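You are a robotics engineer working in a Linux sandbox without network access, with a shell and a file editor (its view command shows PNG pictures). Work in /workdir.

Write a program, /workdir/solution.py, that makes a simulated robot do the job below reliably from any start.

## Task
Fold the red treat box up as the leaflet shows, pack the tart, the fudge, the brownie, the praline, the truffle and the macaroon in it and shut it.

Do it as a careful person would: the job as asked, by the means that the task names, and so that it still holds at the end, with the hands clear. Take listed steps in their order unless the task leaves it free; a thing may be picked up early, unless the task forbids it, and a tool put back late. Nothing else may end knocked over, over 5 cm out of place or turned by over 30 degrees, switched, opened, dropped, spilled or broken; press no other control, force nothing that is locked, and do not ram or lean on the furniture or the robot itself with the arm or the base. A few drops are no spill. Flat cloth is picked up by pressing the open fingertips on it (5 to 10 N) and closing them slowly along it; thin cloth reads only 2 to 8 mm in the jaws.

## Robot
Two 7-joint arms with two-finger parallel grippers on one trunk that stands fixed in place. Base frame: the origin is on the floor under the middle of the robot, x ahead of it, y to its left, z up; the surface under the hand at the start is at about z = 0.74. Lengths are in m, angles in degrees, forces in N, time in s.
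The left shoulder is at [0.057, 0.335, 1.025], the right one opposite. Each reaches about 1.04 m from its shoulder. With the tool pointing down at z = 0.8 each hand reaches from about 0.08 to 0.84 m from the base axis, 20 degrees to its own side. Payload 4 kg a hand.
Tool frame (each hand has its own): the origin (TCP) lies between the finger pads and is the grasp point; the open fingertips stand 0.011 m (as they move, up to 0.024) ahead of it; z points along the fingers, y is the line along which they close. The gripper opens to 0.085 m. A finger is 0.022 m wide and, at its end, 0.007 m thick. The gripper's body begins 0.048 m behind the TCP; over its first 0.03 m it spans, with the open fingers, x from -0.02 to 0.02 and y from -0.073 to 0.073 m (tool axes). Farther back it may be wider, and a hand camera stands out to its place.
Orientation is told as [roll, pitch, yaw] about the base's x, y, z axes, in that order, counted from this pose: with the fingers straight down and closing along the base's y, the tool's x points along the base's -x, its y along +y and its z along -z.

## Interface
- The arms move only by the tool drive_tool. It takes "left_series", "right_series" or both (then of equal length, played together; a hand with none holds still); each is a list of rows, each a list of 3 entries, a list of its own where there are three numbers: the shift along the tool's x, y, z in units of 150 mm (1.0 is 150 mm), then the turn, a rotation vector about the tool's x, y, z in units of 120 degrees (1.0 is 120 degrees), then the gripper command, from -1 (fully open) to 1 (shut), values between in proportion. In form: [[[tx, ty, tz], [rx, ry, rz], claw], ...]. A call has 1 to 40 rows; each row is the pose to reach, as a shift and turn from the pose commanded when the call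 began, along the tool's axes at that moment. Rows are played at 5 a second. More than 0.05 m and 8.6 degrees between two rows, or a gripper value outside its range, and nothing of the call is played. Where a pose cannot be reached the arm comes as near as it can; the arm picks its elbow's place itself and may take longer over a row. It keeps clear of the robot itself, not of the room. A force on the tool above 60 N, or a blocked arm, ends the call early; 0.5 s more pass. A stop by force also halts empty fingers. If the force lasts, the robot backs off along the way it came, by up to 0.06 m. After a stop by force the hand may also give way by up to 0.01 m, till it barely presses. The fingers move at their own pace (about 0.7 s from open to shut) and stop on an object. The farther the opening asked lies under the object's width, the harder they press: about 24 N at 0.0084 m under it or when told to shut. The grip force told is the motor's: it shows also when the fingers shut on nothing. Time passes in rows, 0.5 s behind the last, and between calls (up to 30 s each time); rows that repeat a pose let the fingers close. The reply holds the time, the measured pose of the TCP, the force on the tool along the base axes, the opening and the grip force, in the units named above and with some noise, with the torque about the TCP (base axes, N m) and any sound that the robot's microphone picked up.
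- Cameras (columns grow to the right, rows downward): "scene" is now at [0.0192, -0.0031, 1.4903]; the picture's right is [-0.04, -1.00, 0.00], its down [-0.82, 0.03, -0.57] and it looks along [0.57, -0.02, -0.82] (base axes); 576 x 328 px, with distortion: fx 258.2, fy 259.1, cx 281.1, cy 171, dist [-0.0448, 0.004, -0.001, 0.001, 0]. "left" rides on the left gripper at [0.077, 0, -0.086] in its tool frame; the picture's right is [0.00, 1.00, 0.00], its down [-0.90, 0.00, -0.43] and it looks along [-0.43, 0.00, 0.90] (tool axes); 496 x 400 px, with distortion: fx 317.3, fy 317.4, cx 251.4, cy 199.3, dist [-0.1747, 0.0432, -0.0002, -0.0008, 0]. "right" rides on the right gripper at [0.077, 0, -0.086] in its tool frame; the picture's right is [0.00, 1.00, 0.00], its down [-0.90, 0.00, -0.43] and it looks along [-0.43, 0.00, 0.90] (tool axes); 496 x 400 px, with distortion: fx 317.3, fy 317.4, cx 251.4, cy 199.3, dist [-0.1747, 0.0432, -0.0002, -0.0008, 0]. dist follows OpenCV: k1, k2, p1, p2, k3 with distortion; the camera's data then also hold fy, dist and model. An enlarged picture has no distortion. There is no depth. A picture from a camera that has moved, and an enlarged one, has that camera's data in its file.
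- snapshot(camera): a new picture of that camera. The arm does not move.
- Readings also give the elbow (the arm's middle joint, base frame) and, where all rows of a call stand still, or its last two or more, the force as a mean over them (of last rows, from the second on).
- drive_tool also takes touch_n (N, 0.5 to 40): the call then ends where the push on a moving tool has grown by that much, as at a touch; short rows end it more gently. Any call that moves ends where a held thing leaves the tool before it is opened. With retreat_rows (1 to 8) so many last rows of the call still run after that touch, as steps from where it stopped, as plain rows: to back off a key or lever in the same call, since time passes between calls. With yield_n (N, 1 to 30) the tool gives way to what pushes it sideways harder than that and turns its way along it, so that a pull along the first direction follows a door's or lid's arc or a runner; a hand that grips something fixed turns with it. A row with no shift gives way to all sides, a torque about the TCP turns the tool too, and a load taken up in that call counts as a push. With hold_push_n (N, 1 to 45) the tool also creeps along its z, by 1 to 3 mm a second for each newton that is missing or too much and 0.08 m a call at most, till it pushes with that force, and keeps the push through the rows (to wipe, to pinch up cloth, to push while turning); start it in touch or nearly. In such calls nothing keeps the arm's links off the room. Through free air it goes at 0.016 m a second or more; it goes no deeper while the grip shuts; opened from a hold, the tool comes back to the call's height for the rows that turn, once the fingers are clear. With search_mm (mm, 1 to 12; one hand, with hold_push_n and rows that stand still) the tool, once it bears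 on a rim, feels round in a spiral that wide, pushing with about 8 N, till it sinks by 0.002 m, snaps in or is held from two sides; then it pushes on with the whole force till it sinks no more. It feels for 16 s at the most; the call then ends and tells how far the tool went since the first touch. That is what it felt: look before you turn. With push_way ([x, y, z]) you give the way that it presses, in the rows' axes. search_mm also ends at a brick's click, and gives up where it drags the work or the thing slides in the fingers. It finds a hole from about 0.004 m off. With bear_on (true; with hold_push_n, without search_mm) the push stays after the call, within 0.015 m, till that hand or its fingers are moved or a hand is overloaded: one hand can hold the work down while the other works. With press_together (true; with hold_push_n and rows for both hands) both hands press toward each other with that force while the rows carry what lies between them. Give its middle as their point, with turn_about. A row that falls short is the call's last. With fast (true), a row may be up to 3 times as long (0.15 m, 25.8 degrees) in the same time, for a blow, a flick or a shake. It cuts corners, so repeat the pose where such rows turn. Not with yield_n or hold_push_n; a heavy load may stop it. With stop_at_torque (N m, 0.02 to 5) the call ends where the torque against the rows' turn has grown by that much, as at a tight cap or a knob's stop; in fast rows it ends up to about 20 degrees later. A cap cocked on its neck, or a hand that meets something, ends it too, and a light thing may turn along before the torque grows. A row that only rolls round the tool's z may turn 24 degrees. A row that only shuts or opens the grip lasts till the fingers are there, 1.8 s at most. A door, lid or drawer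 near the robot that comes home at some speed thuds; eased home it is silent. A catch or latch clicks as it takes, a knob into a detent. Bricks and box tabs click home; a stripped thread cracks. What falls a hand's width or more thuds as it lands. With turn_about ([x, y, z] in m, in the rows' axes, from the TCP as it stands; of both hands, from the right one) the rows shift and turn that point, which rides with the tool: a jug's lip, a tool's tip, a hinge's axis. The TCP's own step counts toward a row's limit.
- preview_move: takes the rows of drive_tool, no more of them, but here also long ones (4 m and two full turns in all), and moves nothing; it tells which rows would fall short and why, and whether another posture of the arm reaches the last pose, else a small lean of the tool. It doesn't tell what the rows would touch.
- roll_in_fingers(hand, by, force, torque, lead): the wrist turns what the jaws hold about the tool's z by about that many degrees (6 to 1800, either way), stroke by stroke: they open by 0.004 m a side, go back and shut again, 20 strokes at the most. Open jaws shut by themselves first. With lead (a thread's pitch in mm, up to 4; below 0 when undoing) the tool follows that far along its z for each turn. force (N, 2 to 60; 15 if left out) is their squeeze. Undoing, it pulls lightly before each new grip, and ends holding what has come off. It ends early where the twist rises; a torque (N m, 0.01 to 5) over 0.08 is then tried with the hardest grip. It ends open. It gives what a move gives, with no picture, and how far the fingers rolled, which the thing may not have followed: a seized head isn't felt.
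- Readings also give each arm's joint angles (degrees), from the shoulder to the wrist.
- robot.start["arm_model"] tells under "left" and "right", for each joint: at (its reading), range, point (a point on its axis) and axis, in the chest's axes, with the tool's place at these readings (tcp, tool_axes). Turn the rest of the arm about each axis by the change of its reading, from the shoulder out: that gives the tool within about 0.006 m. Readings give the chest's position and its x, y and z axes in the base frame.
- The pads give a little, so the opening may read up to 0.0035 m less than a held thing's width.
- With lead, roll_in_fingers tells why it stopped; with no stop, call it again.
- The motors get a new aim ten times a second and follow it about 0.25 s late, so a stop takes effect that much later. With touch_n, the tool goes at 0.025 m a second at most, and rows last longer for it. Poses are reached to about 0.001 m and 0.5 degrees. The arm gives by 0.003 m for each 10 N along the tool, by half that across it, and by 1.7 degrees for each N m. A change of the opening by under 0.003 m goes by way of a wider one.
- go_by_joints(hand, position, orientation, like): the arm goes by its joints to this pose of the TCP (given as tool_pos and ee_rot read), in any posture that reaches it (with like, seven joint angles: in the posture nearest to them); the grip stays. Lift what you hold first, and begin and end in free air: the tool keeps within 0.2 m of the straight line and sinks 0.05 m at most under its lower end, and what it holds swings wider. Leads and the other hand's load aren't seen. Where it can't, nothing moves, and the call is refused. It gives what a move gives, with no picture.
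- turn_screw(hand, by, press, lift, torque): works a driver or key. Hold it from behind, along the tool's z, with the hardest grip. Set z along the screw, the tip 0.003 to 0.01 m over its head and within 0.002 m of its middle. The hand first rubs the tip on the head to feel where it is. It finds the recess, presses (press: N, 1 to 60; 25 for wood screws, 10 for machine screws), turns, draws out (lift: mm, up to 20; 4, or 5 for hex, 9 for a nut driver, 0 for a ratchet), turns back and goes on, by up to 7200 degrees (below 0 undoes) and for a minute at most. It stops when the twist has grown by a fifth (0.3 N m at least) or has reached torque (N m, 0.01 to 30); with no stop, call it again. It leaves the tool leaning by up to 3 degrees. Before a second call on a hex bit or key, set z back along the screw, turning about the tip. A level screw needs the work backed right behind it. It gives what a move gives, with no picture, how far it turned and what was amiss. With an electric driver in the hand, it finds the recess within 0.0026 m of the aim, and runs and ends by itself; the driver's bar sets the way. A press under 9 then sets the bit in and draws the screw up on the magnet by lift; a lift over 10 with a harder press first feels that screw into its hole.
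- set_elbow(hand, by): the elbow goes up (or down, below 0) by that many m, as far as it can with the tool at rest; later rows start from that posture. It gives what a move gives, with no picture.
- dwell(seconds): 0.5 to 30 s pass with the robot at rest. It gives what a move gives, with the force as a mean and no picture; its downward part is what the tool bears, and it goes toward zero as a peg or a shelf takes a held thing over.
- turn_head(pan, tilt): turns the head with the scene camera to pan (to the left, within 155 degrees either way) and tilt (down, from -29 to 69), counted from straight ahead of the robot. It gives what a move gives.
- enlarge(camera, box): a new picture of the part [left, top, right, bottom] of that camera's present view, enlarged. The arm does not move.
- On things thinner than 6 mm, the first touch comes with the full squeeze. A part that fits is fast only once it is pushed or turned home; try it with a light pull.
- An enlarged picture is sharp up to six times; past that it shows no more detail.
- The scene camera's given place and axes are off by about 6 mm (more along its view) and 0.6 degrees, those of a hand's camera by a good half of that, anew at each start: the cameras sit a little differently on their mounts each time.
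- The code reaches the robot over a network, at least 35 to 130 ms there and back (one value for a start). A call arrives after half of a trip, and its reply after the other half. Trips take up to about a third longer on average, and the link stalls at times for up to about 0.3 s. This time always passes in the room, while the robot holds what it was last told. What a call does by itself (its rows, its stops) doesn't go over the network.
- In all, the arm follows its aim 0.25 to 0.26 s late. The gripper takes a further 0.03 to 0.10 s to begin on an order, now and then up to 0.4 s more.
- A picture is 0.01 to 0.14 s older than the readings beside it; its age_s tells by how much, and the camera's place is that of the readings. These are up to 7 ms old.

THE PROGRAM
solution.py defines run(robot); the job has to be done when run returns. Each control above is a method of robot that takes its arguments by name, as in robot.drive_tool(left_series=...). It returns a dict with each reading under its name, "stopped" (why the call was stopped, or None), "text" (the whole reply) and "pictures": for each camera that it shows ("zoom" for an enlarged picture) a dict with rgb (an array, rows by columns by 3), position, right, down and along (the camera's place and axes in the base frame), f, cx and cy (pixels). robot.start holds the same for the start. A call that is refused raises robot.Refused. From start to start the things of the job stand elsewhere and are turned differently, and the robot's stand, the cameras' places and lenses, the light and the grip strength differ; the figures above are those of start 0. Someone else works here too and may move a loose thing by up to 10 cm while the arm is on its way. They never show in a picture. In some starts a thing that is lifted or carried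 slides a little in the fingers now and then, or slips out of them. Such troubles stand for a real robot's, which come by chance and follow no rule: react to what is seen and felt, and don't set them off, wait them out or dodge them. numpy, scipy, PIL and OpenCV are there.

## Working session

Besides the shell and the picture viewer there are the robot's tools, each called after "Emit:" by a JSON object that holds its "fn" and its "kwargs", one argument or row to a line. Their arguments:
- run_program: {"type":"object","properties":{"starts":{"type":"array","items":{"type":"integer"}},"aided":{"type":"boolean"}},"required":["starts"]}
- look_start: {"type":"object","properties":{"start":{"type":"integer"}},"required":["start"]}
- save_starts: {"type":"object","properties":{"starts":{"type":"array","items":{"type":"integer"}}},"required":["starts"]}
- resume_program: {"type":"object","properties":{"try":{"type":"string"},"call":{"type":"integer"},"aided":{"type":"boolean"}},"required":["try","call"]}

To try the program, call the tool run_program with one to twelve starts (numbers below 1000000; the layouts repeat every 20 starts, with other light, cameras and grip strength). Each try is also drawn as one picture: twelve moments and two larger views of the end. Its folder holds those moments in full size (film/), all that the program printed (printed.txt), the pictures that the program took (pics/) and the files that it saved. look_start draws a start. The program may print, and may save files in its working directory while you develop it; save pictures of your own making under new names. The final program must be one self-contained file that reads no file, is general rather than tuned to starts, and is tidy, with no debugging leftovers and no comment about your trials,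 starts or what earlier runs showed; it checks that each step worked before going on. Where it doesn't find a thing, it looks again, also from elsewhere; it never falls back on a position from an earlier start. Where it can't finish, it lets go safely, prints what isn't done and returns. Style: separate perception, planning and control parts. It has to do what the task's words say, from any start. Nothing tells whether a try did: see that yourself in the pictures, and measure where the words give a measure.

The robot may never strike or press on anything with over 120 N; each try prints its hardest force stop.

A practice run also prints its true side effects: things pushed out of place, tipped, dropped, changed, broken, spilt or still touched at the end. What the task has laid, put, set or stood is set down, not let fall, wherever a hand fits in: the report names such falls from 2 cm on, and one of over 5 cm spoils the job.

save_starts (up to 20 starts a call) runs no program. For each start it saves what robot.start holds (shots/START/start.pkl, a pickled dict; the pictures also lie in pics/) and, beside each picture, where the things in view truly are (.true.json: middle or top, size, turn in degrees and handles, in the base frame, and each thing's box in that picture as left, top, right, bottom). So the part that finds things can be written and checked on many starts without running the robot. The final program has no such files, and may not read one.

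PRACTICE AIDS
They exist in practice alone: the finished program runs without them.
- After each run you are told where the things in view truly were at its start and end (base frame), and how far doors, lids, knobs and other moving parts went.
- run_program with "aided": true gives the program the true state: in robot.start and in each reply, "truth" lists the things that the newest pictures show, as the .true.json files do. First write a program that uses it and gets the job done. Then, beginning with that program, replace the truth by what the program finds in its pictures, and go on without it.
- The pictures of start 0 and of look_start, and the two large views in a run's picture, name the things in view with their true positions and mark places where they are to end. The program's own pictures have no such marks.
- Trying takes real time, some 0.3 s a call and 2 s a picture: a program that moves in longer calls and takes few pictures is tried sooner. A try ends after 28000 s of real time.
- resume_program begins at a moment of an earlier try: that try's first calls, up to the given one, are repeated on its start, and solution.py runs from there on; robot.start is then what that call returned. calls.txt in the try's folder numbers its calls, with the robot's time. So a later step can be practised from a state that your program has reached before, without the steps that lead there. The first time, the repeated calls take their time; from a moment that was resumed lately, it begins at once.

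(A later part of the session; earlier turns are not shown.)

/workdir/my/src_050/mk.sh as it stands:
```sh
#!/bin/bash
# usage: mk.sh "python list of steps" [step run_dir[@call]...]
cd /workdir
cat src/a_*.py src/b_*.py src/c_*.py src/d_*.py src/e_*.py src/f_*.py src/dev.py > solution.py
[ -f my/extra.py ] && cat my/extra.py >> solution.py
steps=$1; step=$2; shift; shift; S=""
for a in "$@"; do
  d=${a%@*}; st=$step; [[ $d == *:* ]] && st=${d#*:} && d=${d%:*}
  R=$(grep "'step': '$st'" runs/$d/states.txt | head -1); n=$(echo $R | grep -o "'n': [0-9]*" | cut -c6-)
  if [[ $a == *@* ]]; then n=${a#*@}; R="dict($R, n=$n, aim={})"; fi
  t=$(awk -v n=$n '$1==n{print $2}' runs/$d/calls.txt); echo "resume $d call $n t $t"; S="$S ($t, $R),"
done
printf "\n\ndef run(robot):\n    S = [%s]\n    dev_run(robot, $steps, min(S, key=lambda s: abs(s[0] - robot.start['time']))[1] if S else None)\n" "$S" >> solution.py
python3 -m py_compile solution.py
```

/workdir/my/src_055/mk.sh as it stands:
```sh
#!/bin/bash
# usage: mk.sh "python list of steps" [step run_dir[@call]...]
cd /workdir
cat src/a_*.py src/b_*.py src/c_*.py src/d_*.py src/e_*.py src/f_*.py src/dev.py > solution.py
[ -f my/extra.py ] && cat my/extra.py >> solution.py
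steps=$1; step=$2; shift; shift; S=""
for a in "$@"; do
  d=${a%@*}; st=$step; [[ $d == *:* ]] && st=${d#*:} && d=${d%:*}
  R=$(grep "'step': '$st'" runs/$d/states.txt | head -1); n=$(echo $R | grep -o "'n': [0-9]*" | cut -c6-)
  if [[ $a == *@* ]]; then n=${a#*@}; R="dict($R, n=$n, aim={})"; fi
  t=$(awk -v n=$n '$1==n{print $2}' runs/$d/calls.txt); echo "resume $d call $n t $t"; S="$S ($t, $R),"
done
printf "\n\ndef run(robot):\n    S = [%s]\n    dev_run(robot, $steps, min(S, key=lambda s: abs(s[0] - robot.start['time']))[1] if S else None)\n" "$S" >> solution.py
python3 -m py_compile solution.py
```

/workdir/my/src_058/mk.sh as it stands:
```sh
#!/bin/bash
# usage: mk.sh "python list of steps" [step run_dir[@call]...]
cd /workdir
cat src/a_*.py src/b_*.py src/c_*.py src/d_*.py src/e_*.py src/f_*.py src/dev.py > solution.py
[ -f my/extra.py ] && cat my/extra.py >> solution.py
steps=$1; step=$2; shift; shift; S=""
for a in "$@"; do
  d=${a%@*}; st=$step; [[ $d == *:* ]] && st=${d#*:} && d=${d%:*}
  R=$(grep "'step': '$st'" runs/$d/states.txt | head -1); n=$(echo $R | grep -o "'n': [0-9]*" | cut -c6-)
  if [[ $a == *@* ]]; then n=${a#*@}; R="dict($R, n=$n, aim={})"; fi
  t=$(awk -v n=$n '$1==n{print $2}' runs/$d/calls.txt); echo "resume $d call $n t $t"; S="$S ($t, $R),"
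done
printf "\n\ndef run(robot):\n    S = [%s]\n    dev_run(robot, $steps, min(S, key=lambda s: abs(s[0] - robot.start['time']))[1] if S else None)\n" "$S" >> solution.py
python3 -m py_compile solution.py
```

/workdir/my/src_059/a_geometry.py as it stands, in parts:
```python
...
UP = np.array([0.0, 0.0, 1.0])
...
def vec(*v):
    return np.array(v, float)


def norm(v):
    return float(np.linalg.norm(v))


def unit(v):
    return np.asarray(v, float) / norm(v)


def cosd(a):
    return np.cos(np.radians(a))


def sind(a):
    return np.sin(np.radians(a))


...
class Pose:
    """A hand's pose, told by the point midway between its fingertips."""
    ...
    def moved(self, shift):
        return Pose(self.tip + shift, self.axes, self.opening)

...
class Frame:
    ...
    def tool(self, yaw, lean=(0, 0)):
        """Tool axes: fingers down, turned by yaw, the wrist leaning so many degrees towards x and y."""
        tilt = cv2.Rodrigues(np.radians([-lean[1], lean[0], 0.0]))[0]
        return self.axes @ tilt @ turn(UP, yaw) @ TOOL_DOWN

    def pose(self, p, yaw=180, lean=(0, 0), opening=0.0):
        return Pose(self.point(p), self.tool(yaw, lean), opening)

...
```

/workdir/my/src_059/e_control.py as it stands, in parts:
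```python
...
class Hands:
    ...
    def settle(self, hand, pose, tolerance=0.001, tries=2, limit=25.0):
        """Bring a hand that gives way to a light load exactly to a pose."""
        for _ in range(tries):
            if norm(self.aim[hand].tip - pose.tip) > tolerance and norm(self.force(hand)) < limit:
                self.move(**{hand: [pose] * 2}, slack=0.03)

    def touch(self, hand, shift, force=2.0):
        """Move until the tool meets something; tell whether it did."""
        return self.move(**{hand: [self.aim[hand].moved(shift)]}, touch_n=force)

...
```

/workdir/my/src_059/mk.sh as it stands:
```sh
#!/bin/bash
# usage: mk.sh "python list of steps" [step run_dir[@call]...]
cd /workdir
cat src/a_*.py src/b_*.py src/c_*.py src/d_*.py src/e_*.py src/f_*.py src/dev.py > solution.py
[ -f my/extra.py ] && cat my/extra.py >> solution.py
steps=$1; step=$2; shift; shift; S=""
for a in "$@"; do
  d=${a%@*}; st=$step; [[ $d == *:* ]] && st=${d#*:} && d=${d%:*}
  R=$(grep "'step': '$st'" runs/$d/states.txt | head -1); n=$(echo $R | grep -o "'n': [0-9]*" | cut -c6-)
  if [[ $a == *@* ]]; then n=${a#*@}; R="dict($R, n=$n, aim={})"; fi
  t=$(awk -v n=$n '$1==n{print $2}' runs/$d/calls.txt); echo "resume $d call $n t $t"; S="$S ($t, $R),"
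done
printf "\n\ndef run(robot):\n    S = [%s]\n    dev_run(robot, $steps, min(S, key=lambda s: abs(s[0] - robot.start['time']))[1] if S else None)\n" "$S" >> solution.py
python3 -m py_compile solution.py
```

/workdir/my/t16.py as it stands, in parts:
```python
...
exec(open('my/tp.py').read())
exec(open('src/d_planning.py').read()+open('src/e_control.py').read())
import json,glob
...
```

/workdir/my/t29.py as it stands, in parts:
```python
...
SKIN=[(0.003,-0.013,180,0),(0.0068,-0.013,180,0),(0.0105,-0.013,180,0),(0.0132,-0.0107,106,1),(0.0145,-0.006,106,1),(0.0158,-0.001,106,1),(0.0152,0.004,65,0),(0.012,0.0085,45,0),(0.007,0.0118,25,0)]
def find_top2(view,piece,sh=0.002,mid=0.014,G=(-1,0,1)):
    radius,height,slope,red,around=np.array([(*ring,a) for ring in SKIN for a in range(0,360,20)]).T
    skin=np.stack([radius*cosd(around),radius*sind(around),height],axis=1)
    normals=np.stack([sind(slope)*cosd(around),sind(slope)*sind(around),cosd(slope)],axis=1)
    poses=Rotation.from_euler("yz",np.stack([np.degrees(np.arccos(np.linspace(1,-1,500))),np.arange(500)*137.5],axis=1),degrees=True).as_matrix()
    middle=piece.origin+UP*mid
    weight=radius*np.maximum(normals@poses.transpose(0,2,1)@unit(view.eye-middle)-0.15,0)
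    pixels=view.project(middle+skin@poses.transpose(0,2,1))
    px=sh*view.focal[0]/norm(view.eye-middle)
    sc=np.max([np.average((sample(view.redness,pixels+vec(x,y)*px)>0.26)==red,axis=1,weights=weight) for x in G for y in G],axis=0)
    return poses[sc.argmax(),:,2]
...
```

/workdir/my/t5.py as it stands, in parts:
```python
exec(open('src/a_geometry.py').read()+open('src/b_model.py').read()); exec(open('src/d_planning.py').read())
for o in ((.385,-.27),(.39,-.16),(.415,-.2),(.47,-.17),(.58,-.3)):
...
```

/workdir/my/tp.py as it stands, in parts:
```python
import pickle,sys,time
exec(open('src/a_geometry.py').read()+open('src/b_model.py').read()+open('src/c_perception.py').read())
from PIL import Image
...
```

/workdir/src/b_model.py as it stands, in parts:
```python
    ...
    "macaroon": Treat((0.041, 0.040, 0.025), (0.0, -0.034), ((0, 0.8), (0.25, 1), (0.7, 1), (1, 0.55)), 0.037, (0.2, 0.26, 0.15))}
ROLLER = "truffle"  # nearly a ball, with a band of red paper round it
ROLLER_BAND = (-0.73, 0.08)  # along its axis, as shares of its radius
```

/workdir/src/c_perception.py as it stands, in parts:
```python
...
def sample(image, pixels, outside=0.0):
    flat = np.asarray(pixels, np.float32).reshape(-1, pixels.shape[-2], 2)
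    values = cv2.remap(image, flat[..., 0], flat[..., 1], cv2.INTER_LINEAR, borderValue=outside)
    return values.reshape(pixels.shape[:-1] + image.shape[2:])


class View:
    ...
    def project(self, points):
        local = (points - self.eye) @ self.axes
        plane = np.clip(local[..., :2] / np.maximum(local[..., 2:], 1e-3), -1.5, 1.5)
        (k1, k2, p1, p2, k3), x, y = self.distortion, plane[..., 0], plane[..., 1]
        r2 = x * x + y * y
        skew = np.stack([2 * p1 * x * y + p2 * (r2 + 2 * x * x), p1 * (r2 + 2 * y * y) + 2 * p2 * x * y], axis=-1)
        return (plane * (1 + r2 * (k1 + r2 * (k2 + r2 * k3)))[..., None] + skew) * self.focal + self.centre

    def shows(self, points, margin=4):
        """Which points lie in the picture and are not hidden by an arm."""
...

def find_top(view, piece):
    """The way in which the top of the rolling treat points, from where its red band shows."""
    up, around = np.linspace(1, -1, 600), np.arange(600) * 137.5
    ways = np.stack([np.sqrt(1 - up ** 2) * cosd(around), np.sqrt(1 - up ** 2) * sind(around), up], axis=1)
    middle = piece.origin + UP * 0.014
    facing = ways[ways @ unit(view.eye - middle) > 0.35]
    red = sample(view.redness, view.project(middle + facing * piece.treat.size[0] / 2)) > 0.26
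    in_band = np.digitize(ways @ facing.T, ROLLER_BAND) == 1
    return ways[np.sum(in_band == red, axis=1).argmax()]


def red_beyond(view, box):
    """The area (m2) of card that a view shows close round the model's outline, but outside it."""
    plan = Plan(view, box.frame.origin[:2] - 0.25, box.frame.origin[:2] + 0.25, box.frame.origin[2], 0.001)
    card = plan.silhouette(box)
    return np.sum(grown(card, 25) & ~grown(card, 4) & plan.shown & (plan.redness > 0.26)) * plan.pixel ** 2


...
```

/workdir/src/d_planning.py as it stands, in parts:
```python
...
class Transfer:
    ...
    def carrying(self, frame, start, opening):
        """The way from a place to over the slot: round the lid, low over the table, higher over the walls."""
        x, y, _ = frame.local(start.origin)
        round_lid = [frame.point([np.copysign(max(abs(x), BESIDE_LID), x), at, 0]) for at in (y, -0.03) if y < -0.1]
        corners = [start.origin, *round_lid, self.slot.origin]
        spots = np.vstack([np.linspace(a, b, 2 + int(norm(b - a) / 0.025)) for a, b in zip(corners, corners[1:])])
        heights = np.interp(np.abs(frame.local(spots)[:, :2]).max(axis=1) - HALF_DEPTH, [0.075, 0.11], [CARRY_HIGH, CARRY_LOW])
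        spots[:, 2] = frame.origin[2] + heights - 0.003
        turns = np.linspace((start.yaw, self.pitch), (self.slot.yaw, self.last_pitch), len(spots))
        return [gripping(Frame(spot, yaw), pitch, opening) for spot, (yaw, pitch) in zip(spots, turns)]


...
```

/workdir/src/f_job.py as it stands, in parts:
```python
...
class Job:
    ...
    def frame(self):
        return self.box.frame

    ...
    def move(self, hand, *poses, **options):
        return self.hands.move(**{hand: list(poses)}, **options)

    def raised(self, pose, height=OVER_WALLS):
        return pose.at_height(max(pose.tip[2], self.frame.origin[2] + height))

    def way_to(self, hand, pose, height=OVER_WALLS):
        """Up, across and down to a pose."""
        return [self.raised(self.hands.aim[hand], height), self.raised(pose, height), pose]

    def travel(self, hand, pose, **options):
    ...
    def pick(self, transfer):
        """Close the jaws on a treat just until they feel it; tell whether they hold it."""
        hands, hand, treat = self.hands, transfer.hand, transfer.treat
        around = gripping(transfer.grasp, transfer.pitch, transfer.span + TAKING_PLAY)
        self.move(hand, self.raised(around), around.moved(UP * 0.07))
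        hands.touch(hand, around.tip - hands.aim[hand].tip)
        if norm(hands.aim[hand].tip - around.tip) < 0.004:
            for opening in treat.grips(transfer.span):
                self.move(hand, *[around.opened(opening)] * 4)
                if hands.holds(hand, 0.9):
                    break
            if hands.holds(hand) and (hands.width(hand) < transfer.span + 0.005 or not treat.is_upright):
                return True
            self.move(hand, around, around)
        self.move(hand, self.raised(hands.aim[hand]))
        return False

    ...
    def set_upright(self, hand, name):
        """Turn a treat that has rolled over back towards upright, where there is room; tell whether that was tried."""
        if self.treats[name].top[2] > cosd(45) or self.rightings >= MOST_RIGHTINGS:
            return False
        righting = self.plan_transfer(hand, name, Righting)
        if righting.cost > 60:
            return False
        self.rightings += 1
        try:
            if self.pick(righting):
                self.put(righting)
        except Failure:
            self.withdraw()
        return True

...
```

```bash
cd /workdir; python3 - <<'EOF'
import re
def sub(f,a,b):
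    s=open(f).read(); assert s.count(a)==1,(f,a,s.count(a)); open(f,'w').write(s.replace(a,b))
sub('src/b_model.py','''ROLLER = "truffle"  # nearly a ball, with a band of red paper round it
ROLLER_BAND = (-0.73, 0.08)  # along its axis, as shares of its radius
''','''ROLLER = "truffle"  # nearly a ball: a flat base, a case of red paper and a dome
ROLLER_RINGS = [  # radius, height over its middle, the surface's slope, and whether it is red
    (0.003, -0.013, 180, False), (0.0068, -0.013, 180, False), (0.0105, -0.013, 180, False),
    (0.0132, -0.0107, 106, True), (0.0145, -0.006, 106, True), (0.0158, -0.001, 106, True),
    (0.0152, 0.004, 65, False), (0.012, 0.0085, 45, False), (0.007, 0.0118, 25, False)]
''')
s=open('src/c_perception.py').read()
a=s.index('def find_top'); b=s.index('def red_beyond')
s=s[:a]+'''def find_top(view, piece):
    """The way in which the top of the rolling treat points, from where its red case shows."""
    radius, height, slope, red, around = np.array([(*ring, a) for ring in ROLLER_RINGS for a in range(0, 360, 20)]).T
    skin = np.stack([radius * cosd(around), radius * sind(around), height])
    normals = np.stack([sind(slope) * cosd(around), sind(slope) * sind(around), cosd(slope)])
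    evenly = np.stack([np.arccos(np.linspace(1, -1, 500)), np.radians(137.5) * np.arange(500)], axis=1)
    poses = Rotation.from_euler("yz", evenly).as_matrix()
    middle = piece.origin + UP * 0.014
    shown = radius * np.maximum(unit(view.eye - middle) @ poses @ normals - 0.15, 0)
    pixels = view.project(middle + (poses @ skin).transpose(0, 2, 1))
    play = vec(-1, 0, 1) * 0.0025 * view.focal[0] / norm(view.eye - middle)
    fits = [np.average((sample(view.redness, pixels + (x, y)) > 0.26) == red, axis=1, weights=shown) for x in play for y in play]
    return poses[np.max(fits, axis=0).argmax(), :, 2]


'''+s[b:]
open('src/c_perception.py','w').write(s)
sub('src/d_planning.py','np.linspace(a, b, 2 + int(norm(b - a) / 0.025))','np.linspace(a, b, max(4, 2 + int(norm(b - a) / 0.025)))')
sub('src/f_job.py','''        """Up, across and down to a pose."""
        return [self.raised(self.hands.aim[hand], height), self.raised(pose, height), pose]
''','''        """Up, across and down to a pose; a wide turn goes by way of the wrist's middle position."""
        up, over = self.raised(self.hands.aim[hand], height), self.raised(pose, height)
        halfway = Pose((up.tip + over.tip) / 2, self.frame.tool(180), up.opening)
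        return [up, halfway, over, pose] if up.axes[:, 1] @ over.axes[:, 1] < -0.5 else [up, over, pose]
''')
sub('src/f_job.py','''        self.move(hand, self.raised(around), around.moved(UP * 0.07))
        hands.touch(hand, around.tip - hands.aim[hand].tip)
        if norm(hands.aim[hand].tip - around.tip) < 0.004:
''','''        self.move(hand, *self.way_to(hand, around.moved(UP * 0.07)))
        if not hands.touch(hand, around.tip - hands.aim[hand].tip):
            hands.settle(hand, around, tolerance=0.003)
        if norm(hands.aim[hand].tip - around.tip) < 0.004:
''')
sub('src/f_job.py','top[2] > cosd(45)','top[2] > cosd(30)')
EOF
sed -i "s/^for nm,fn in .*/for nm,fn in (('new',find_top),):/" my/t29.py; python3 my/t29.py; grep -n "pick #" runs/060_start*/log.txt | head -5; cat my/p.sh my/q.sh
```

```text
174
new med 2.1 p90 11.5 >28: 1 upright max 11.0 tumbled min 44.0 0.02s [(150, 51)]
runs/060_start0/log.txt:32:  pick #40 t67 L(78,468,75)F(-0,-0,0)w46.5g0 R(17,-285,119)F(1,1,0) |  box(0,0,0)
runs/060_start0/log.txt:34:  pick #42 t72 L(80,467,6)F(-0,-1,-0)w33.0g7 R(17,-285,119)F(-0,1,0) |  box(0,0,0)
runs/060_start0/log.txt:41:  pick #47 t86 L(86,444,76)F(0,-1,-0)w46.1g0 R(17,-285,119)F(0,-0,-0) |  box(-0,0,0)
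runs/060_start0/log.txt:43:  pick #49 t91 L(88,445,7)F(1,0,1)w39.9g0 R(17,-285,119)F(0,0,-0) |  box(-0,0,0)
runs/060_start0/log.txt:44:  pick #50 t92 L(88,445,6)F(-1,-0,-0)w38.4g0 R(17,-285,119)F(-0,0,-0) |  box(-0,0,0)
#!/bin/bash
# p.sh [run number] [grep pattern] [start]
n=${1:-$(ls /workdir/runs | sort | tail -1 | cut -c1-3)}
for d in /workdir/runs/${n}_start${3:-*}; do echo "== $(basename $d)"; grep -E "${2:-^(STEP|SV|TR|FAIL|DONE|NOTE)}" $d/log.txt | cut -c1-${W:-210}; done
#!/bin/bash
# compact packing log
/workdir/my/p.sh $1 . $2 | sed -n '/^==/p;/STEP pack/,/STEP shut/p;/^DONE/p' | grep "^==\|^NOTE\|^TR\|^FAIL\|^DONE\|^STEP shut" | sed -E 's/ cpu .*//; s/^NOTE //; s/ (fudg|brow|pral|truf|maca|tart)\([-0-9,]*\)( (fudg|brow|pral|truf|maca|tart)\([-0-9,]*\))+/ .../' | awk '/=False/{f++; if(f>1) next} !/=False/{if(f>1) print "  (" f " False)"; f=0} {print}' | cut -c1-130
```

```bash
cd /workdir; cat my/extra_drop.py; my/q.sh 059 44; my/q.sh 059 45
```

```text
_carry_in = Job.carry_in
_drops, _rng = {}, [None]
def _dropping(self, tr):
    H, h = self.hands, tr.hand
    if _rng[0] is None: _rng[0] = np.random.default_rng(int(H.reply['time'] * 1000))
    rng = _rng[0]; n = _drops[tr.name] = _drops.get(tr.name, 0) + 1
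    if rng.random() > (0.85 if n == 1 else 0.15): return _carry_in(self, tr)
    op = H.aim[h].opening; way = tr.carrying(self.frame, tr.grasp, op)
    if rng.random() < 0.3:
        way += [way[-1].moved(-UP * rng.uniform(0, .04))] * 2; k = len(way) - 1; tilt = 0
    else:
        k = int(len(way) * rng.uniform(0.1, 1) ** 0.6); k = min(max(k, 1), len(way) - 1); tilt = rng.uniform(-20, 50)
    p = way[k - 1]; ax = turn(p.axes[:, 1], -tilt * np.sign(np.cross(p.axes[:, 1], -p.axes[:, 2]) @ p.axes[:, 0])) @ p.axes
    T = lambda q, o: Pose(q.tip + UP * 0.006 * (tilt > 0), ax, o)
    log('NOTE drop', tr.name, 'at', fmt(self.frame.local(p.tip), 1000), 'tilt %.0f' % tilt)
    try:
        self.move(h, *way[:k], T(p, op), T(p, op + .02), *[T(q, op + .02) for q in way[k:k + 2]], slack=.1)
    except Failure as e: log('NOTE drop failed', e)
    q = H.aim[h]; self.move(h, Pose(q.tip, p.axes, op), Pose(q.tip, p.axes, op), slack=.1)
Job.carry_in = _dropping
== 059_start44
TR28 #241 scene tart=True err ... true(-45,178,9) tilt 0
TR30 #244 left tart=True err tart(-0,-1) true(-45,178,9) tilt 0
pick tart left cost 0 span 47 pitch 0 yaw 0 gap 19 at (503,115) slot (-53,24,0)
TR32 #253 left tart=True err tart(-2,-1) true(-52,24,12) tilt 0
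TR34 #256 left fudge=True err fudg(-1,-2,2) true(-84,265,9) tilt 0
pick fudge left cost 1 span 34 pitch 0 yaw -9 gap 93 at (468,203) slot (-53,-35,0)
TR35 #263 left fudge=False err  true(-86,246,9) tilt 0
TR36 #267 scene fudge=True err ... true(-86,246,9) tilt 0
TR38 #270 left fudge=True err fudg(-1,-2,2) true(-86,247,9) tilt 0
pick fudge left cost 1 span 34 pitch 0 yaw -9 gap 93 at (465,185) slot (-53,-35,0)
TR40 #279 left fudge=True err fudg(-3,-3,0) true(-51,-35,12) tilt 0
TR42 #282 left brownie=True err brow(-2,-1,0) true(64,190,9) tilt 0
pick brownie left cost 0 span 42 pitch 0 yaw -9 gap 26 at (610,122) slot (0,27,0)
TR44 #291 left brownie=True err brow(-3,-1,0) true(2,28,12) tilt 0
TR46 #294 left praline=True err ... true(140,235,8) tilt 0
pick praline left cost 0 span 47 pitch 0 yaw 0 gap 29 at (690,163) slot (53,24,0)
TR48 #303 left praline=True err pral(-2,-1) true(56,24,11) tilt 0
TR50 #306 left truffle=True err truf(-1,-1) true(-19,424,13) tilt 0
pick truffle left cost 0 span 32 pitch 0 yaw 0 gap 271 at (541,360) slot (53,-35,0)
TR51 #313 left truffle=False err  true(-35,396,16) tilt 71
TR52 #317 scene truffle=True err truf^(-1,1) maca(-5,-3) true(-35,396,16) tilt 71
TR54 #320 left truffle=True err truf^(-3,2) true(-35,396,16) tilt 71
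pick truffle left cost 0 span 32 pitch 0 yaw 0 gap 250 at (522,336) slot (53,-35,0)
TR55 #333 left truffle=False err  true(-36,398,15) tilt 71
TR56 #337 scene truffle=True err truf^(-2,0) maca(-5,-3) true(-36,398,15) tilt 71
TR58 #340 left truffle=True err truf^(-3,1) true(-36,398,15) tilt 71
pick truffle left cost 0 span 32 pitch 0 yaw 0 gap 251 at (521,337) slot (53,-35,0)
TR60 #355 left truffle=False err  true(57,-34,19) tilt 71
  (29 False)
TR90 #397 left macaroon=True err maca(1,-1) true(169,124,12) tilt 0
pick macaroon left cost 1 span 40 pitch 5 yaw 0 gap 54 at (715,50) slot (0,-34,0)
TR92 #403 left macaroon=True err maca(1,-2) true(169,124,12) tilt 0
pick macaroon left cost 1 span 40 pitch 5 yaw 0 gap 54 at (715,49) slot (0,-34,0)
TR94 #412 left macaroon=True err maca(-0,0) true(-1,-35,15) tilt 0
TR96 #415 left tart=True err tart(-1,-1) true(-53,24,12) tilt 0
TR97 #415 left fudge=True err fudg(-3,-0,0) true(-51,-36,12) tilt 0
TR98 #415 left brownie=True err brow(-3,-1,0) true(2,28,12) tilt 0
TR99 #415 left praline=True err pral(-2,-1) true(56,24,11) tilt 0
TR100 #415 left truffle=False err  true(57,-34,19) tilt 71
TR101 #415 left macaroon=True err maca(-0,0) true(-1,-35,15) tilt 0
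TR102 #419 scene truffle=False err  true(57,-34,19) tilt 71
  (28 False)
STEP shut_lid #453 t688 at 538,-64,740 -3.1 J 6,34,5,66,-3,80,-1 -38,10,-2,98,0,72,36
DONE t736 at 539,-61,740 -3.0
== 059_start45
TR28 #235 scene tart=True err ... true(-151,201,9) tilt 0
TR30 #238 left tart=True err ... true(-151,201,9) tilt 0
pick tart left cost 0 span 47 pitch 0 yaw 0 gap 13 at (335,105) slot (-53,24,0)
TR32 #247 left tart=True err tart(-2,-2) true(-53,23,12) tilt 0
TR34 #250 left fudge=True err fudg(-0,-2,0) true(147,159,9) tilt 0
pick fudge left cost 3 span 34 pitch 0 yaw -9 gap 25 at (631,58) slot (-53,-39,0)
TR36 #260 left fudge=False err  true(137,85,9) tilt 0
TR37 #262 left fudge=True err fudg(-3,-2,3) true(137,85,9) tilt 0
TR39 #265 left fudge=True err fudg(-3,-1,3) true(137,85,9) tilt 0
pick fudge left cost 3 span 34 pitch 0 yaw -6 gap 15 at (618,-15) slot (-53,-39,0)
TR41 #274 left fudge=True err fudg(-3,-3,1) true(-50,-40,12) tilt 0
TR43 #277 left brownie=True err brow(-1,-2,2) true(-36,172,9) tilt 0
pick brownie left cost 0 span 42 pitch 0 yaw -24 gap 15 at (448,74) slot (0,27,0)
TR45 #286 left brownie=True err brow(-1,-2,-2) true(-1,27,12) tilt 0
TR47 #289 left praline=True err ... true(-17,277,8) tilt 0
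pick praline left cost 0 span 47 pitch 0 yaw 0 gap 45 at (469,179) slot (53,24,0)
TR49 #298 left praline=True err pral(-2,-1) true(56,24,11) tilt 0
TR51 #301 left truffle=True err truf(0,-2) true(-117,268,13) tilt 0
pick truffle left cost 1 span 32 pitch 0 yaw 0 gap 86 at (370,171) slot (53,-35,0)
TR52 #308 left truffle=False err  true(-58,271,14) tilt 151
TR53 #312 scene truffle=True err truf^(0,-2) maca(-5,-6) true(-58,271,14) tilt 151
TR55 #315 left truffle=True err truf^(-1,-2) true(-58,271,14) tilt 151
pick truffle left cost 1 span 32 pitch 0 yaw 0 gap 84 at (428,173) slot (53,-35,0)
TR57 #329 left truffle=False err  true(59,-31,17) tilt 150
  (29 False)
TR87 #373 left macaroon=True err maca(1,-2) true(70,314,12) tilt 0
pick macaroon left cost 2 span 40 pitch 0 yaw 0 gap 160 at (558,214) slot (0,-34,0)
TR89 #382 left macaroon=True err maca(0,-1) true(-2,-32,15) tilt 0
TR91 #385 left tart=True err tart(-2,-2) true(-53,23,12) tilt 0
TR92 #385 left fudge=True err fudg(-2,-1,1) true(-50,-40,12) tilt 0
TR93 #385 left brownie=True err brow(-1,-2,-2) true(-1,27,12) tilt 0
TR94 #385 left praline=True err pral(-2,-1) true(56,23,11) tilt 0
TR95 #385 left truffle=False err  true(59,-32,17) tilt 150
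TR96 #385 left macaroon=True err maca(0,-1) true(-2,-32,15) tilt 0
TR97 #389 scene truffle=False err  true(59,-32,17) tilt 150
  (28 False)
STEP shut_lid #425 t631 at 483,-97,740 -0.8 J -0,33,-5,67,3,80,-5 -40,10,-4,98,1,73,35
DONE t680 at 484,-97,740 -0.7
```

```bash
cd /workdir; source my/all.sh; src/mk.sh "$ALL"; python3 my/chk.py /workdir/solution.py
```

```text
no attr Piece point
no attr Piece origin
no attr Piece yaw
no attr Piece local
no attr Righting hand
no attr Righting last_pitch
no attr Righting hand
no attr Righting span
no attr Righting last_pitch
no attr Righting pitch
no attr Righting last_pitch
no attr Righting table
no attr Righting table
no attr Righting treat
no attr Righting pitch
no attr Righting grasp
no attr Righting table
no attr Righting grasp
```

Emit:
{"fn": "run_program", "kwargs": {
  "starts": [44,45,35,36,52,53,54,55,56,57,58,59],
  "aided": true
}}

```text
start 44: the program ran to its end; ended at 598 s after 356 calls; force stops 0; side effects: none; picture: runs/061_start44/film.png
truly, at the start (base frame, m): red treat box middle [0.538, -0.224, 0.741], turned 157.0 degrees; tart middle [0.503, 0.116, 0.749], turned 174.0 degrees; red treat box inside top [0.538, -0.225, 0.743], turned 157.0 degrees; fudge middle [0.469, 0.205, 0.749], turned -11.0 degrees; brownie middle [0.612, 0.123, 0.749], turned 81.0 degrees; praline middle [0.691, 0.164, 0.748], turned 125.0 degrees; truffle middle [0.542, 0.361, 0.753], turned -44.0 degrees; macaroon middle [0.714, 0.051, 0.752], turned -96.0 degrees; red treat box right side middle [0.429, -0.176, 0.741], turned to 0.0 degrees (shut 90.0, open 0.0); red treat box right front ear middle [0.478, -0.064, 0.741], turned to -0.0 degrees (shut 90.0, open 0.0); red treat box front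 wall middle [0.588, -0.11, 0.741], turned to -0.0 degrees (shut 90.0, open 0.0); red treat box wall top middle [0.6, -0.081, 0.741], turned to -0.0 degrees (shut 90.0, open 0.0); red treat box right back ear middle [0.38, -0.289, 0.741], turned to 0.0 degrees (shut 90.0, open 0.0); red treat box inner wall middle [0.612, -0.053, 0.741], turned to -0.0 degrees (shut 90.0, open 0.0); red treat box back wall middle [0.489, -0.338, 0.741], turned to -0.0 degrees (shut 90.0, open 0.0); red treat box left side middle [0.648, -0.271, 0.741], turned to -0.0 degrees (shut 90.0, open 0.0)
truly, at the end (base frame, m): red treat box middle [0.542, -0.061, 0.741], turned 177.0 degrees; tart middle [0.491, -0.036, 0.752], turned 173.0 degrees; red treat box inside top [0.542, -0.063, 0.743], turned 177.0 degrees; fudge middle [0.488, -0.095, 0.752], turned -3.0 degrees; brownie middle [0.546, -0.036, 0.752], turned 88.0 degrees; praline middle [0.596, -0.039, 0.751], turned 123.0 degrees; truffle middle [0.594, -0.098, 0.756], turned -47.0 degrees; macaroon middle [0.542, -0.098, 0.755], turned -104.0 degrees; red treat box wall top middle [0.547, 0.033, 0.797], turned to 78.0 degrees (shut 90.0, open 0.0); red treat box front wall middle [0.547, 0.036, 0.769], turned to 89.6 degrees (shut 90.0, open 0.0); red treat box lid flap middle [0.546, 0.024, 0.779], turned to 88.9 degrees (shut 90.0, open 0.0); red treat box inner wall middle [0.546, 0.029, 0.771], turned to 101.1 degrees (shut 90.0, open 0.0); red treat box left front ear middle [0.609, 0.03, 0.769], turned to 89.6 degrees (shut 90.0, open 0.0); red treat box right lid wing middle [0.455, -0.06, 0.778], turned to 90.2 degrees (shut 90.0, open 0.0); red treat box right side middle [0.451, -0.057, 0.769], turned to 89.5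 degrees (shut 90.0, open 0.0); red treat box lid middle [0.542, -0.068, 0.799], turned to 90.5 degrees (shut 90.0, open 0.0)
truly, parts that move: red treat box right side turns from 90 (shut) to 0 (open) degrees: 0 at the start, 0 to 158.8 on the way, 89.5 at the end; red treat box right front ear turns from 90 (shut) to 0 (open) degrees: -0 at the start, -70.1 to 164.4 on the way, 89.6 at the end; red treat box front wall turns from 90 (shut) to 0 (open) degrees: -0 at the start, -0.1 to 90.6 on the way, 89.6 at the end; red treat box wall top turns from 90 (shut) to 0 (open) degrees: -0 at the start, -0.3 to 80.7 on the way, 78 at the end; red treat box right back ear turns from 90 (shut) to 0 (open) degrees: 0 at the start, -70 to 161.6 on the way, 89.5 at the end; red treat box inner wall turns from 90 (shut) to 0 (open) degrees: -0 at the start, -0 to 132.6 on the way, 101.1 at the end; red treat box back wall turns from 90 (shut) to 0 (open) degrees: -0 at the start, -0.1 to 90.5 on the way, 87.6 at the end; red treat box left side turns from 90 (shut) to 0 (open) degrees: -0 at the start, -0 to 159.1 on the way, 89.5 at the end

start 45: the program ran to its end; ended at 583 s after 348 calls; force stops 0; side effects: none; picture: runs/061_start45/film.png
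truly, at the start (base frame, m): red treat box middle [0.502, -0.241, 0.741], turned 177.0 degrees; tart middle [0.335, 0.106, 0.749], turned 91.0 degrees; red treat box inside top [0.502, -0.243, 0.743], turned 177.0 degrees; fudge middle [0.632, 0.06, 0.749], turned -9.0 degrees; brownie middle [0.449, 0.076, 0.749], turned -116.0 degrees; praline middle [0.47, 0.18, 0.748], turned -170.0 degrees; truffle middle [0.37, 0.173, 0.753], turned -111.0 degrees; macaroon middle [0.557, 0.216, 0.752], turned -36.0 degrees; red treat box right front ear middle [0.388, -0.113, 0.741], turned to -0.0 degrees (shut 90.0, open 0.0); red treat box front wall middle [0.507, -0.117, 0.741], turned to -0.0 degrees (shut 90.0, open 0.0); red treat box wall top middle [0.509, -0.086, 0.741], turned to -0.0 degrees (shut 90.0, open 0.0); red treat box inner wall middle [0.51, -0.055, 0.741], turned to -0.0 degrees (shut 90.0, open 0.0); red treat box right side middle [0.383, -0.236, 0.741], turned to 0.0 degrees (shut 90.0, open 0.0); red treat box left front ear middle [0.626, -0.124, 0.741], turned to -0.0 degrees (shut 90.0, open 0.0); red treat box left side middle [0.621, -0.246, 0.741], turned to 0.0 degrees (shut 90.0, open 0.0); red treat box right back ear middle [0.377, -0.358, 0.741], turned to 0.0 degrees (shut 90.0, open 0.0)
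truly, at the end (base frame, m): red treat box middle [0.479, -0.096, 0.741], turned -180.0 degrees; tart middle [0.427, -0.071, 0.752], turned 91.0 degrees; red treat box inside top [0.479, -0.097, 0.743], turned -180.0 degrees; fudge middle [0.426, -0.13, 0.752], turned 0.0 degrees; brownie middle [0.48, -0.07, 0.752], turned -89.0 degrees; praline middle [0.53, -0.072, 0.751], turned -175.0 degrees; truffle middle [0.533, -0.132, 0.756], turned -104.0 degrees; macaroon middle [0.475, -0.129, 0.755], turned -35.0 degrees; red treat box wall top middle [0.478, -0.002, 0.797], turned to 80.1 degrees (shut 90.0, open 0.0); red treat box right front ear middle [0.415, -0.003, 0.769], turned to 89.6 degrees (shut 90.0, open 0.0); red treat box front wall middle [0.478, 0.001, 0.769], turned to 89.6 degrees (shut 90.0, open 0.0); red treat box lid flap middle [0.478, -0.01, 0.777], turned to 88.3 degrees (shut 90.0, open 0.0); red treat box inner wall middle [0.478, -0.006, 0.771], turned to 99.0 degrees (shut 90.0, open 0.0); red treat box left front ear middle [0.54, -0.002, 0.769], turned to 89.6 degrees (shut 90.0, open 0.0)
truly, parts that move: red treat box right front ear turns from 90 (shut) to 0 (open) degrees: -0 at the start, -68.5 to 162.7 on the way, 89.6 at the end; red treat box front wall turns from 90 (shut) to 0 (open) degrees: -0 at the start, -0 to 90.5 on the way, 89.6 at the end; red treat box wall top turns from 90 (shut) to 0 (open) degrees: -0 at the start, -0.2 to 83.6 on the way, 80.1 at the end; red treat box inner wall turns from 90 (shut) to 0 (open) degrees: -0 at the start, -0 to 109.7 on the way, 99 at the end; red treat box right side turns from 90 (shut) to 0 (open) degrees: 0 at the start, 0 to 158.4 on the way, 89.5 at the end; red treat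 box left front ear turns from 90 (shut) to 0 (open) degrees: -0 at the start, -70.7 to 160.4 on the way, 89.6 at the end; red treat box left side turns from 90 (shut) to 0 (open) degrees: 0 at the start, 0 to 159 on the way, 89.5 at the end; red treat box right back ear turns from 90 (shut) to 0 (open) degrees: 0 at the start, -68.5 to 160.4 on the way, 89.5 at the end

start 35: the program ran to its end; ended at 306 s after 208 calls; force stops 2, the hardest at 60 N; side effects: none; picture: runs/061_start35/film.png
truly, at the start (base frame, m): red treat box middle [0.467, -0.317, 0.741], turned 177.0 degrees; tart middle [0.311, 0.116, 0.749], turned 49.0 degrees; red treat box inside top [0.467, -0.319, 0.743], turned 177.0 degrees; fudge middle [0.425, -0.021, 0.749], turned -168.0 degrees; brownie middle [0.334, 0.256, 0.749], turned 165.0 degrees; praline middle [0.446, 0.192, 0.748], turned 165.0 degrees; truffle middle [0.655, 0.101, 0.753], turned 14.0 degrees; macaroon middle [0.64, 0.003, 0.752], turned -23.0 degrees; red treat box front wall middle [0.473, -0.193, 0.741], turned to -0.0 degrees (shut 90.0, open 0.0); red treat box wall top middle [0.475, -0.162, 0.741], turned to -0.0 degrees (shut 90.0, open 0.0); red treat box inner wall middle [0.476, -0.132, 0.741], turned to -0.0 degrees (shut 90.0, open 0.0); red treat box left front ear middle [0.592, -0.201, 0.741], turned to -0.0 degrees (shut 90.0, open 0.0); red treat box left side middle [0.587, -0.323, 0.741], turned to 0.0 degrees (shut 90.0, open 0.0); box leaflet middle [0.714, -0.35, 0.873], turned -95.0 degrees; red treat box right front ear middle [0.354, -0.189, 0.741], turned to -0.0 degrees (shut 90.0, open 0.0); red treat box right side middle [0.348, -0.312, 0.741],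 turned to 0.0 degrees (shut 90.0, open 0.0)
truly, at the end (base frame, m): red treat box middle [0.406, -0.136, 0.741], turned 180.0 degrees; tart middle [0.311, 0.116, 0.749], turned 49.0 degrees; red treat box inside top [0.406, -0.138, 0.743], turned 180.0 degrees; fudge middle [0.401, 0.094, 0.749], turned 180.0 degrees; brownie middle [0.334, 0.256, 0.749], turned 165.0 degrees; praline middle [0.446, 0.192, 0.748], turned 165.0 degrees; truffle middle [0.655, 0.101, 0.753], turned 14.0 degrees; macaroon middle [0.64, 0.003, 0.752], turned -23.0 degrees; red treat box lid flap middle [0.405, -0.493, 0.742], turned to 0.4 degrees (shut 90.0, open 0.0); red treat box lid middle [0.405, -0.379, 0.742], turned to -0.2 degrees (shut 90.0, open 0.0); red treat box right lid wing middle [0.297, -0.382, 0.742], turned to 0.5 degrees (shut 90.0, open 0.0); red treat box left lid wing middle [0.514, -0.383, 0.742], turned to 0.5 degrees (shut 90.0, open 0.0); red treat box inner wall middle [0.406, 0.05, 0.742], turned to 0.1 degrees (shut 90.0, open 0.0); red treat box wall top middle [0.406, 0.019, 0.742], turned to -0.1 degrees (shut 90.0, open 0.0); red treat box right back ear middle [0.343, -0.232, 0.769], turned to 83.9 degrees (shut 90.0, open 0.0); red treat box back wall middle [0.406, -0.26, 0.742], turned to 0.1 degrees (shut 90.0, open 0.0)
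truly, parts that move: red treat box front wall turns from 90 (shut) to 0 (open) degrees: -0 at the start, -0 to -0 on the way, -0 at the end; red treat box wall top turns from 90 (shut) to 0 (open) degrees: -0 at the start, -0.3 to -0 on the way, -0.1 at the end; red treat box inner wall turns from 90 (shut) to 0 (open) degrees: -0 at the start, -0 to 0.3 on the way, 0.1 at the end; red treat box left front ear turns from 90 (shut) to 0 (open) degrees: -0 at the start, -73.6 to 159.1 on the way, 81.2 at the end; red treat box left side turns from 90 (shut) to 0 (open) degrees: 0 at the start, 0 to 159.5 on the way, 89 at the end; red treat box right front ear turns from 90 (shut) to 0 (open) degrees: -0 at the start, -68.5 to 162.8 on the way, 83.1 at the end; red treat box right side turns from 90 (shut) to 0 (open) degrees: 0 at the start, 0 to 158.3 on the way, 89.8 at the end; red treat box right lid wing turns from 90 (shut) to 0 (open) degrees: 0 at the start, 0 to 0.6 on the way, 0.5 at the end

start 36: the program ran to its end; ended at 594 s after 370 calls; force stops 0; side effects: none; picture: runs/061_start36/film.png
truly, at the start (base frame, m): red treat box middle [0.562, -0.22, 0.742], turned 162.0 degrees; tart middle [0.368, 0.104, 0.749], turned 157.0 degrees; red treat box inside top [0.561, -0.221, 0.743], turned 162.0 degrees; fudge middle [0.384, -0.058, 0.749], turned 59.0 degrees; brownie middle [0.493, 0.032, 0.749], turned -77.0 degrees; praline middle [0.527, 0.202, 0.748], turned 62.0 degrees; truffle middle [0.549, 0.091, 0.753], turned 176.0 degrees; macaroon middle [0.645, 0.111, 0.752], turned -15.0 degrees; red treat box right side middle [0.449, -0.182, 0.742], turned to -0.0 degrees (shut 90.0, open 0.0); red treat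 box right front ear middle [0.488, -0.066, 0.741], turned to 0.0 degrees (shut 90.0, open 0.0); red treat box right back ear middle [0.41, -0.298, 0.742], turned to 0.0 degrees (shut 90.0, open 0.0); red treat box front wall middle [0.601, -0.102, 0.741], turned to 0.0 degrees (shut 90.0, open 0.0); red treat box back wall middle [0.523, -0.338, 0.742], turned to -0.0 degrees (shut 90.0, open 0.0); red treat box wall top middle [0.611, -0.072, 0.741], turned to 0.0 degrees (shut 90.0, open 0.0); red treat box inner wall middle [0.621, -0.044, 0.741], turned to 0.0 degrees (shut 90.0, open 0.0); red treat box right lid wing middle [0.381, -0.419, 0.741], turned to 0.0 degrees (shut 90.0, open 0.0)
truly, at the end (base frame, m): red treat box middle [0.529, -0.19, 0.741], turned -180.0 degrees; tart middle [0.478, -0.166, 0.752], turned 156.0 degrees; red treat box inside top [0.529, -0.191, 0.743], turned -180.0 degrees; fudge middle [0.476, -0.225, 0.752], turned 1.0 degrees; brownie middle [0.532, -0.164, 0.752], turned -90.0 degrees; praline middle [0.586, -0.166, 0.751], turned 62.0 degrees; truffle middle [0.583, -0.224, 0.756], turned 177.0 degrees; macaroon middle [0.528, -0.223, 0.755], turned -15.0 degrees; red treat box right back ear middle [0.467, -0.283, 0.769], turned to 89.5 degrees (shut 90.0, open 0.0); red treat box back wall middle [0.53, -0.287, 0.769], turned to 87.6 degrees (shut 90.0, open 0.0); red treat box left back ear middle [0.592, -0.283, 0.769], turned to 89.5 degrees (shut 90.0, open 0.0); red treat box right lid wing middle [0.443, -0.193, 0.777], turned to 90.4 degrees (shut 90.0, open 0.0)
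truly, parts that move: red treat box right side turns from 90 (shut) to 0 (open) degrees: -0 at the start, -0 to 158.6 on the way, 89.5 at the end; red treat box right front ear turns from 90 (shut) to 0 (open) degrees: 0 at the start, -69.5 to 159.1 on the way, 89.6 at the end; red treat box right back ear turns from 90 (shut) to 0 (open) degrees: 0 at the start, -69.5 to 161 on the way, 89.5 at the end; red treat box front wall turns from 90 (shut) to 0 (open) degrees: 0 at the start, 0 to 90.6 on the way, 89.6 at the end; red treat box back wall turns from 90 (shut) to 0 (open) degrees: -0 at the start, -0.2 to 90.5 on the way, 87.6 at the end; red treat box wall top turns from 90 (shut) to 0 (open) degrees: 0 at the start, -0.3 to 80.9 on the way, 79 at the end; red treat box inner wall turns from 90 (shut) to 0 (open) degrees: 0 at the start, 0 to 130.7 on the way, 100.1 at the end; red treat box right lid wing turns from 90 (shut) to 0 (open) degrees: 0 at the start, 0 to 153.9 on the way, 90.4 at the end

start 52: the program ran to its end; ended at 570 s after 350 calls; force stops 0; side effects: none; picture: runs/061_start52/film.png
truly, at the start (base frame, m): red treat box middle [0.507, -0.091, 0.741], turned 152.0 degrees; tart middle [0.516, 0.358, 0.749], turned -73.0 degrees; red treat box inside top [0.506, -0.093, 0.743], turned 152.0 degrees; fudge middle [0.674, 0.292, 0.749], turned -149.0 degrees; brownie middle [0.608, 0.173, 0.749], turned 109.0 degrees; praline middle [0.44, 0.219, 0.748], turned -169.0 degrees; truffle middle [0.734, 0.188, 0.753], turned 169.0 degrees; macaroon middle [0.422, 0.338, 0.752], turned 120.0 degrees; red treat box left side middle [0.612, -0.147, 0.741], turned to -0.0 degrees (shut 90.0, open 0.0);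 red treat box front wall middle [0.565, 0.019, 0.741], turned to -0.0 degrees (shut 90.0, open 0.0); red treat box back wall middle [0.449, -0.201, 0.741], turned to -0.0 degrees (shut 90.0, open 0.0); red treat box right side middle [0.402, -0.036, 0.741], turned to 0.0 degrees (shut 90.0, open 0.0); red treat box left front ear middle [0.669, -0.038, 0.741], turned to -0.0 degrees (shut 90.0, open 0.0); red treat box left back ear middle [0.555, -0.255, 0.741], turned to 0.0 degrees (shut 90.0, open 0.0); red treat box wall top middle [0.579, 0.046, 0.741], turned to -0.0 degrees (shut 90.0, open 0.0); red treat box inner wall middle [0.594, 0.073, 0.741], turned to -0.0 degrees (shut 90.0, open 0.0)
truly, at the end (base frame, m): red treat box middle [0.517, -0.057, 0.741], turned 180.0 degrees; tart middle [0.464, -0.032, 0.752], turned -74.0 degrees; red treat box inside top [0.517, -0.059, 0.743], turned 180.0 degrees; fudge middle [0.464, -0.093, 0.752], turned 179.0 degrees; brownie middle [0.521, -0.031, 0.752], turned 90.0 degrees; praline middle [0.571, -0.032, 0.751], turned -169.0 degrees; truffle middle [0.568, -0.09, 0.756], turned 169.0 degrees; macaroon middle [0.516, -0.093, 0.755], turned 120.0 degrees; red treat box wall top middle [0.517, 0.037, 0.797], turned to 82.2 degrees (shut 90.0, open 0.0); red treat box front wall middle [0.517, 0.04, 0.769], turned to 89.5 degrees (shut 90.0, open 0.0); red treat box lid flap middle [0.517, 0.028, 0.777], turned to 88.4 degrees (shut 90.0, open 0.0); red treat box inner wall middle [0.517, 0.033, 0.77], turned to 97.0 degrees (shut 90.0, open 0.0); red treat box left front ear middle [0.579, 0.036, 0.769], turned to 89.6 degrees (shut 90.0, open 0.0); red treat box right lid wing middle [0.43, -0.06, 0.777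], turned to 90.6 degrees (shut 90.0, open 0.0); red treat box right side middle [0.425, -0.056, 0.769], turned to 89.5 degrees (shut 90.0, open 0.0); red treat box lid middle [0.517, -0.064, 0.798], turned to 91.2 degrees (shut 90.0, open 0.0)
truly, parts that move: red treat box left side turns from 90 (shut) to 0 (open) degrees: -0 at the start, -0 to 158.8 on the way, 89.8 at the end; red treat box front wall turns from 90 (shut) to 0 (open) degrees: -0 at the start, -0.1 to 90.5 on the way, 89.5 at the end; red treat box back wall turns from 90 (shut) to 0 (open) degrees: -0 at the start, -0.2 to 90.5 on the way, 87.6 at the end; red treat box right side turns from 90 (shut) to 0 (open) degrees: 0 at the start, 0 to 158.4 on the way, 89.5 at the end; red treat box left front ear turns from 90 (shut) to 0 (open) degrees: -0 at the start, -70.8 to 158.1 on the way, 89.6 at the end; red treat box left back ear turns from 90 (shut) to 0 (open) degrees: 0 at the start, -70.7 to 165.4 on the way, 89.5 at the end; red treat box wall top turns from 90 (shut) to 0 (open) degrees: -0 at the start, -0.2 to 97.1 on the way, 82.2 at the end; red treat box inner wall turns from 90 (shut) to 0 (open) degrees: -0 at the start, -0 to 109 on the way, 97 at the end

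start 53: the program ran to its end; ended at 535 s after 324 calls; force stops 0; side effects: none; picture: runs/061_start53/film.png
truly, at the start (base frame, m): red treat box middle [0.416, -0.112, 0.741], turned -163.0 degrees; tart middle [0.362, 0.128, 0.749], turned -61.0 degrees; red treat box inside top [0.416, -0.113, 0.743], turned -163.0 degrees; fudge middle [0.394, 0.351, 0.749], turned 64.0 degrees; brownie middle [0.332, 0.207, 0.749], turned 86.0 degrees; praline middle [0.455, 0.156, 0.748], turned 147.0 degrees; truffle middle [0.527, 0.245, 0.753], turned 43.0 degrees; macaroon middle [0.541, 0.163, 0.752], turned 62.0 degrees; red treat box left side middle [0.53, -0.077, 0.741], turned to 0.0 degrees (shut 90.0, open 0.0); red treat box front wall middle [0.379, 0.007, 0.741], turned to -0.0 degrees (shut 90.0, open 0.0); red treat box left front ear middle [0.494, 0.04, 0.741], turned to -0.0 degrees (shut 90.0, open 0.0); red treat box wall top middle [0.37, 0.037, 0.741], turned to -0.0 degrees (shut 90.0, open 0.0); red treat box back wall middle [0.452, -0.231, 0.741], turned to -0.0 degrees (shut 90.0, open 0.0); red treat box left back ear middle [0.566, -0.194, 0.741], turned to 0.0 degrees (shut 90.0, open 0.0); red treat box right side middle [0.302, -0.147, 0.741], turned to 0.0 degrees (shut 90.0, open 0.0); red treat box inner wall middle [0.361, 0.066, 0.741], turned to -0.0 degrees (shut 90.0, open 0.0)
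truly, at the end (base frame, m): red treat box middle [0.45, -0.12, 0.741], turned -177.0 degrees; tart middle [0.397, -0.101, 0.752], turned -57.0 degrees; red treat box inside top [0.45, -0.122, 0.743], turned -177.0 degrees; fudge middle [0.4, -0.16, 0.752], turned 3.0 degrees; brownie middle [0.447, -0.095, 0.752], turned 93.0 degrees; praline middle [0.504, -0.094, 0.751], turned 150.0 degrees; truffle middle [0.506, -0.154, 0.756], turned 47.0 degrees; macaroon middle [0.45, -0.157, 0.755], turned 66.0 degrees; red treat box wall top middle [0.444, -0.027, 0.797], turned to 81.7 degrees (shut 90.0, open 0.0); red treat box front wall middle [0.444, -0.024, 0.769], turned to 89.5 degrees (shut 90.0, open 0.0); red treat box right front ear middle [0.382, -0.031, 0.769], turned to 89.6 degrees (shut 90.0, open 0.0); red treat box lid flap middle [0.445, -0.035, 0.777], turned to 88.3 degrees (shut 90.0, open 0.0); red treat box inner wall middle [0.444, -0.031, 0.77], turned to 97.4 degrees (shut 90.0, open 0.0); red treat box left front ear middle [0.506, -0.023, 0.769], turned to 89.6 degrees (shut 90.0, open 0.0); red treat box right back ear middle [0.393, -0.217, 0.769], turned to 89.5 degrees (shut 90.0, open 0.0); red treat box back wall middle [0.456, -0.218, 0.769], turned to 87.6 degrees (shut 90.0, open 0.0)
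truly, parts that move: red treat box left side turns from 90 (shut) to 0 (open) degrees: 0 at the start, 0 to 159.1 on the way, 89.5 at the end; red treat box front wall turns from 90 (shut) to 0 (open) degrees: -0 at the start, -0 to 90.5 on the way, 89.5 at the end; red treat box left front ear turns from 90 (shut) to 0 (open) degrees: -0 at the start, -70.8 to 160.5 on the way, 89.6 at the end; red treat box wall top turns from 90 (shut) to 0 (open) degrees: -0 at the start, -0.4 to 97.1 on the way, 81.7 at the end; red treat box back wall turns from 90 (shut) to 0 (open) degrees: -0 at the start, -0.1 to 90.5 on the way, 87.6 at the end; red treat box left back ear turns from 90 (shut) to 0 (open) degrees: 0 at the start, -70.7 to 162.4 on the way, 89.5 at the end; red treat box right side turns from 90 (shut) to 0 (open) degrees: 0 at the start, 0 to 158.9 on the way, 89.5 at the end; red treat box inner wall turns from 90 (shut) to 0 (open) degrees: -0 at the start, -0 to 109.5 on the way, 97.4 at the end

start 54: the program ran to its end; ended at 576 s after 355 calls; force stops 0; side effects: none; picture: runs/061_start54/film.png
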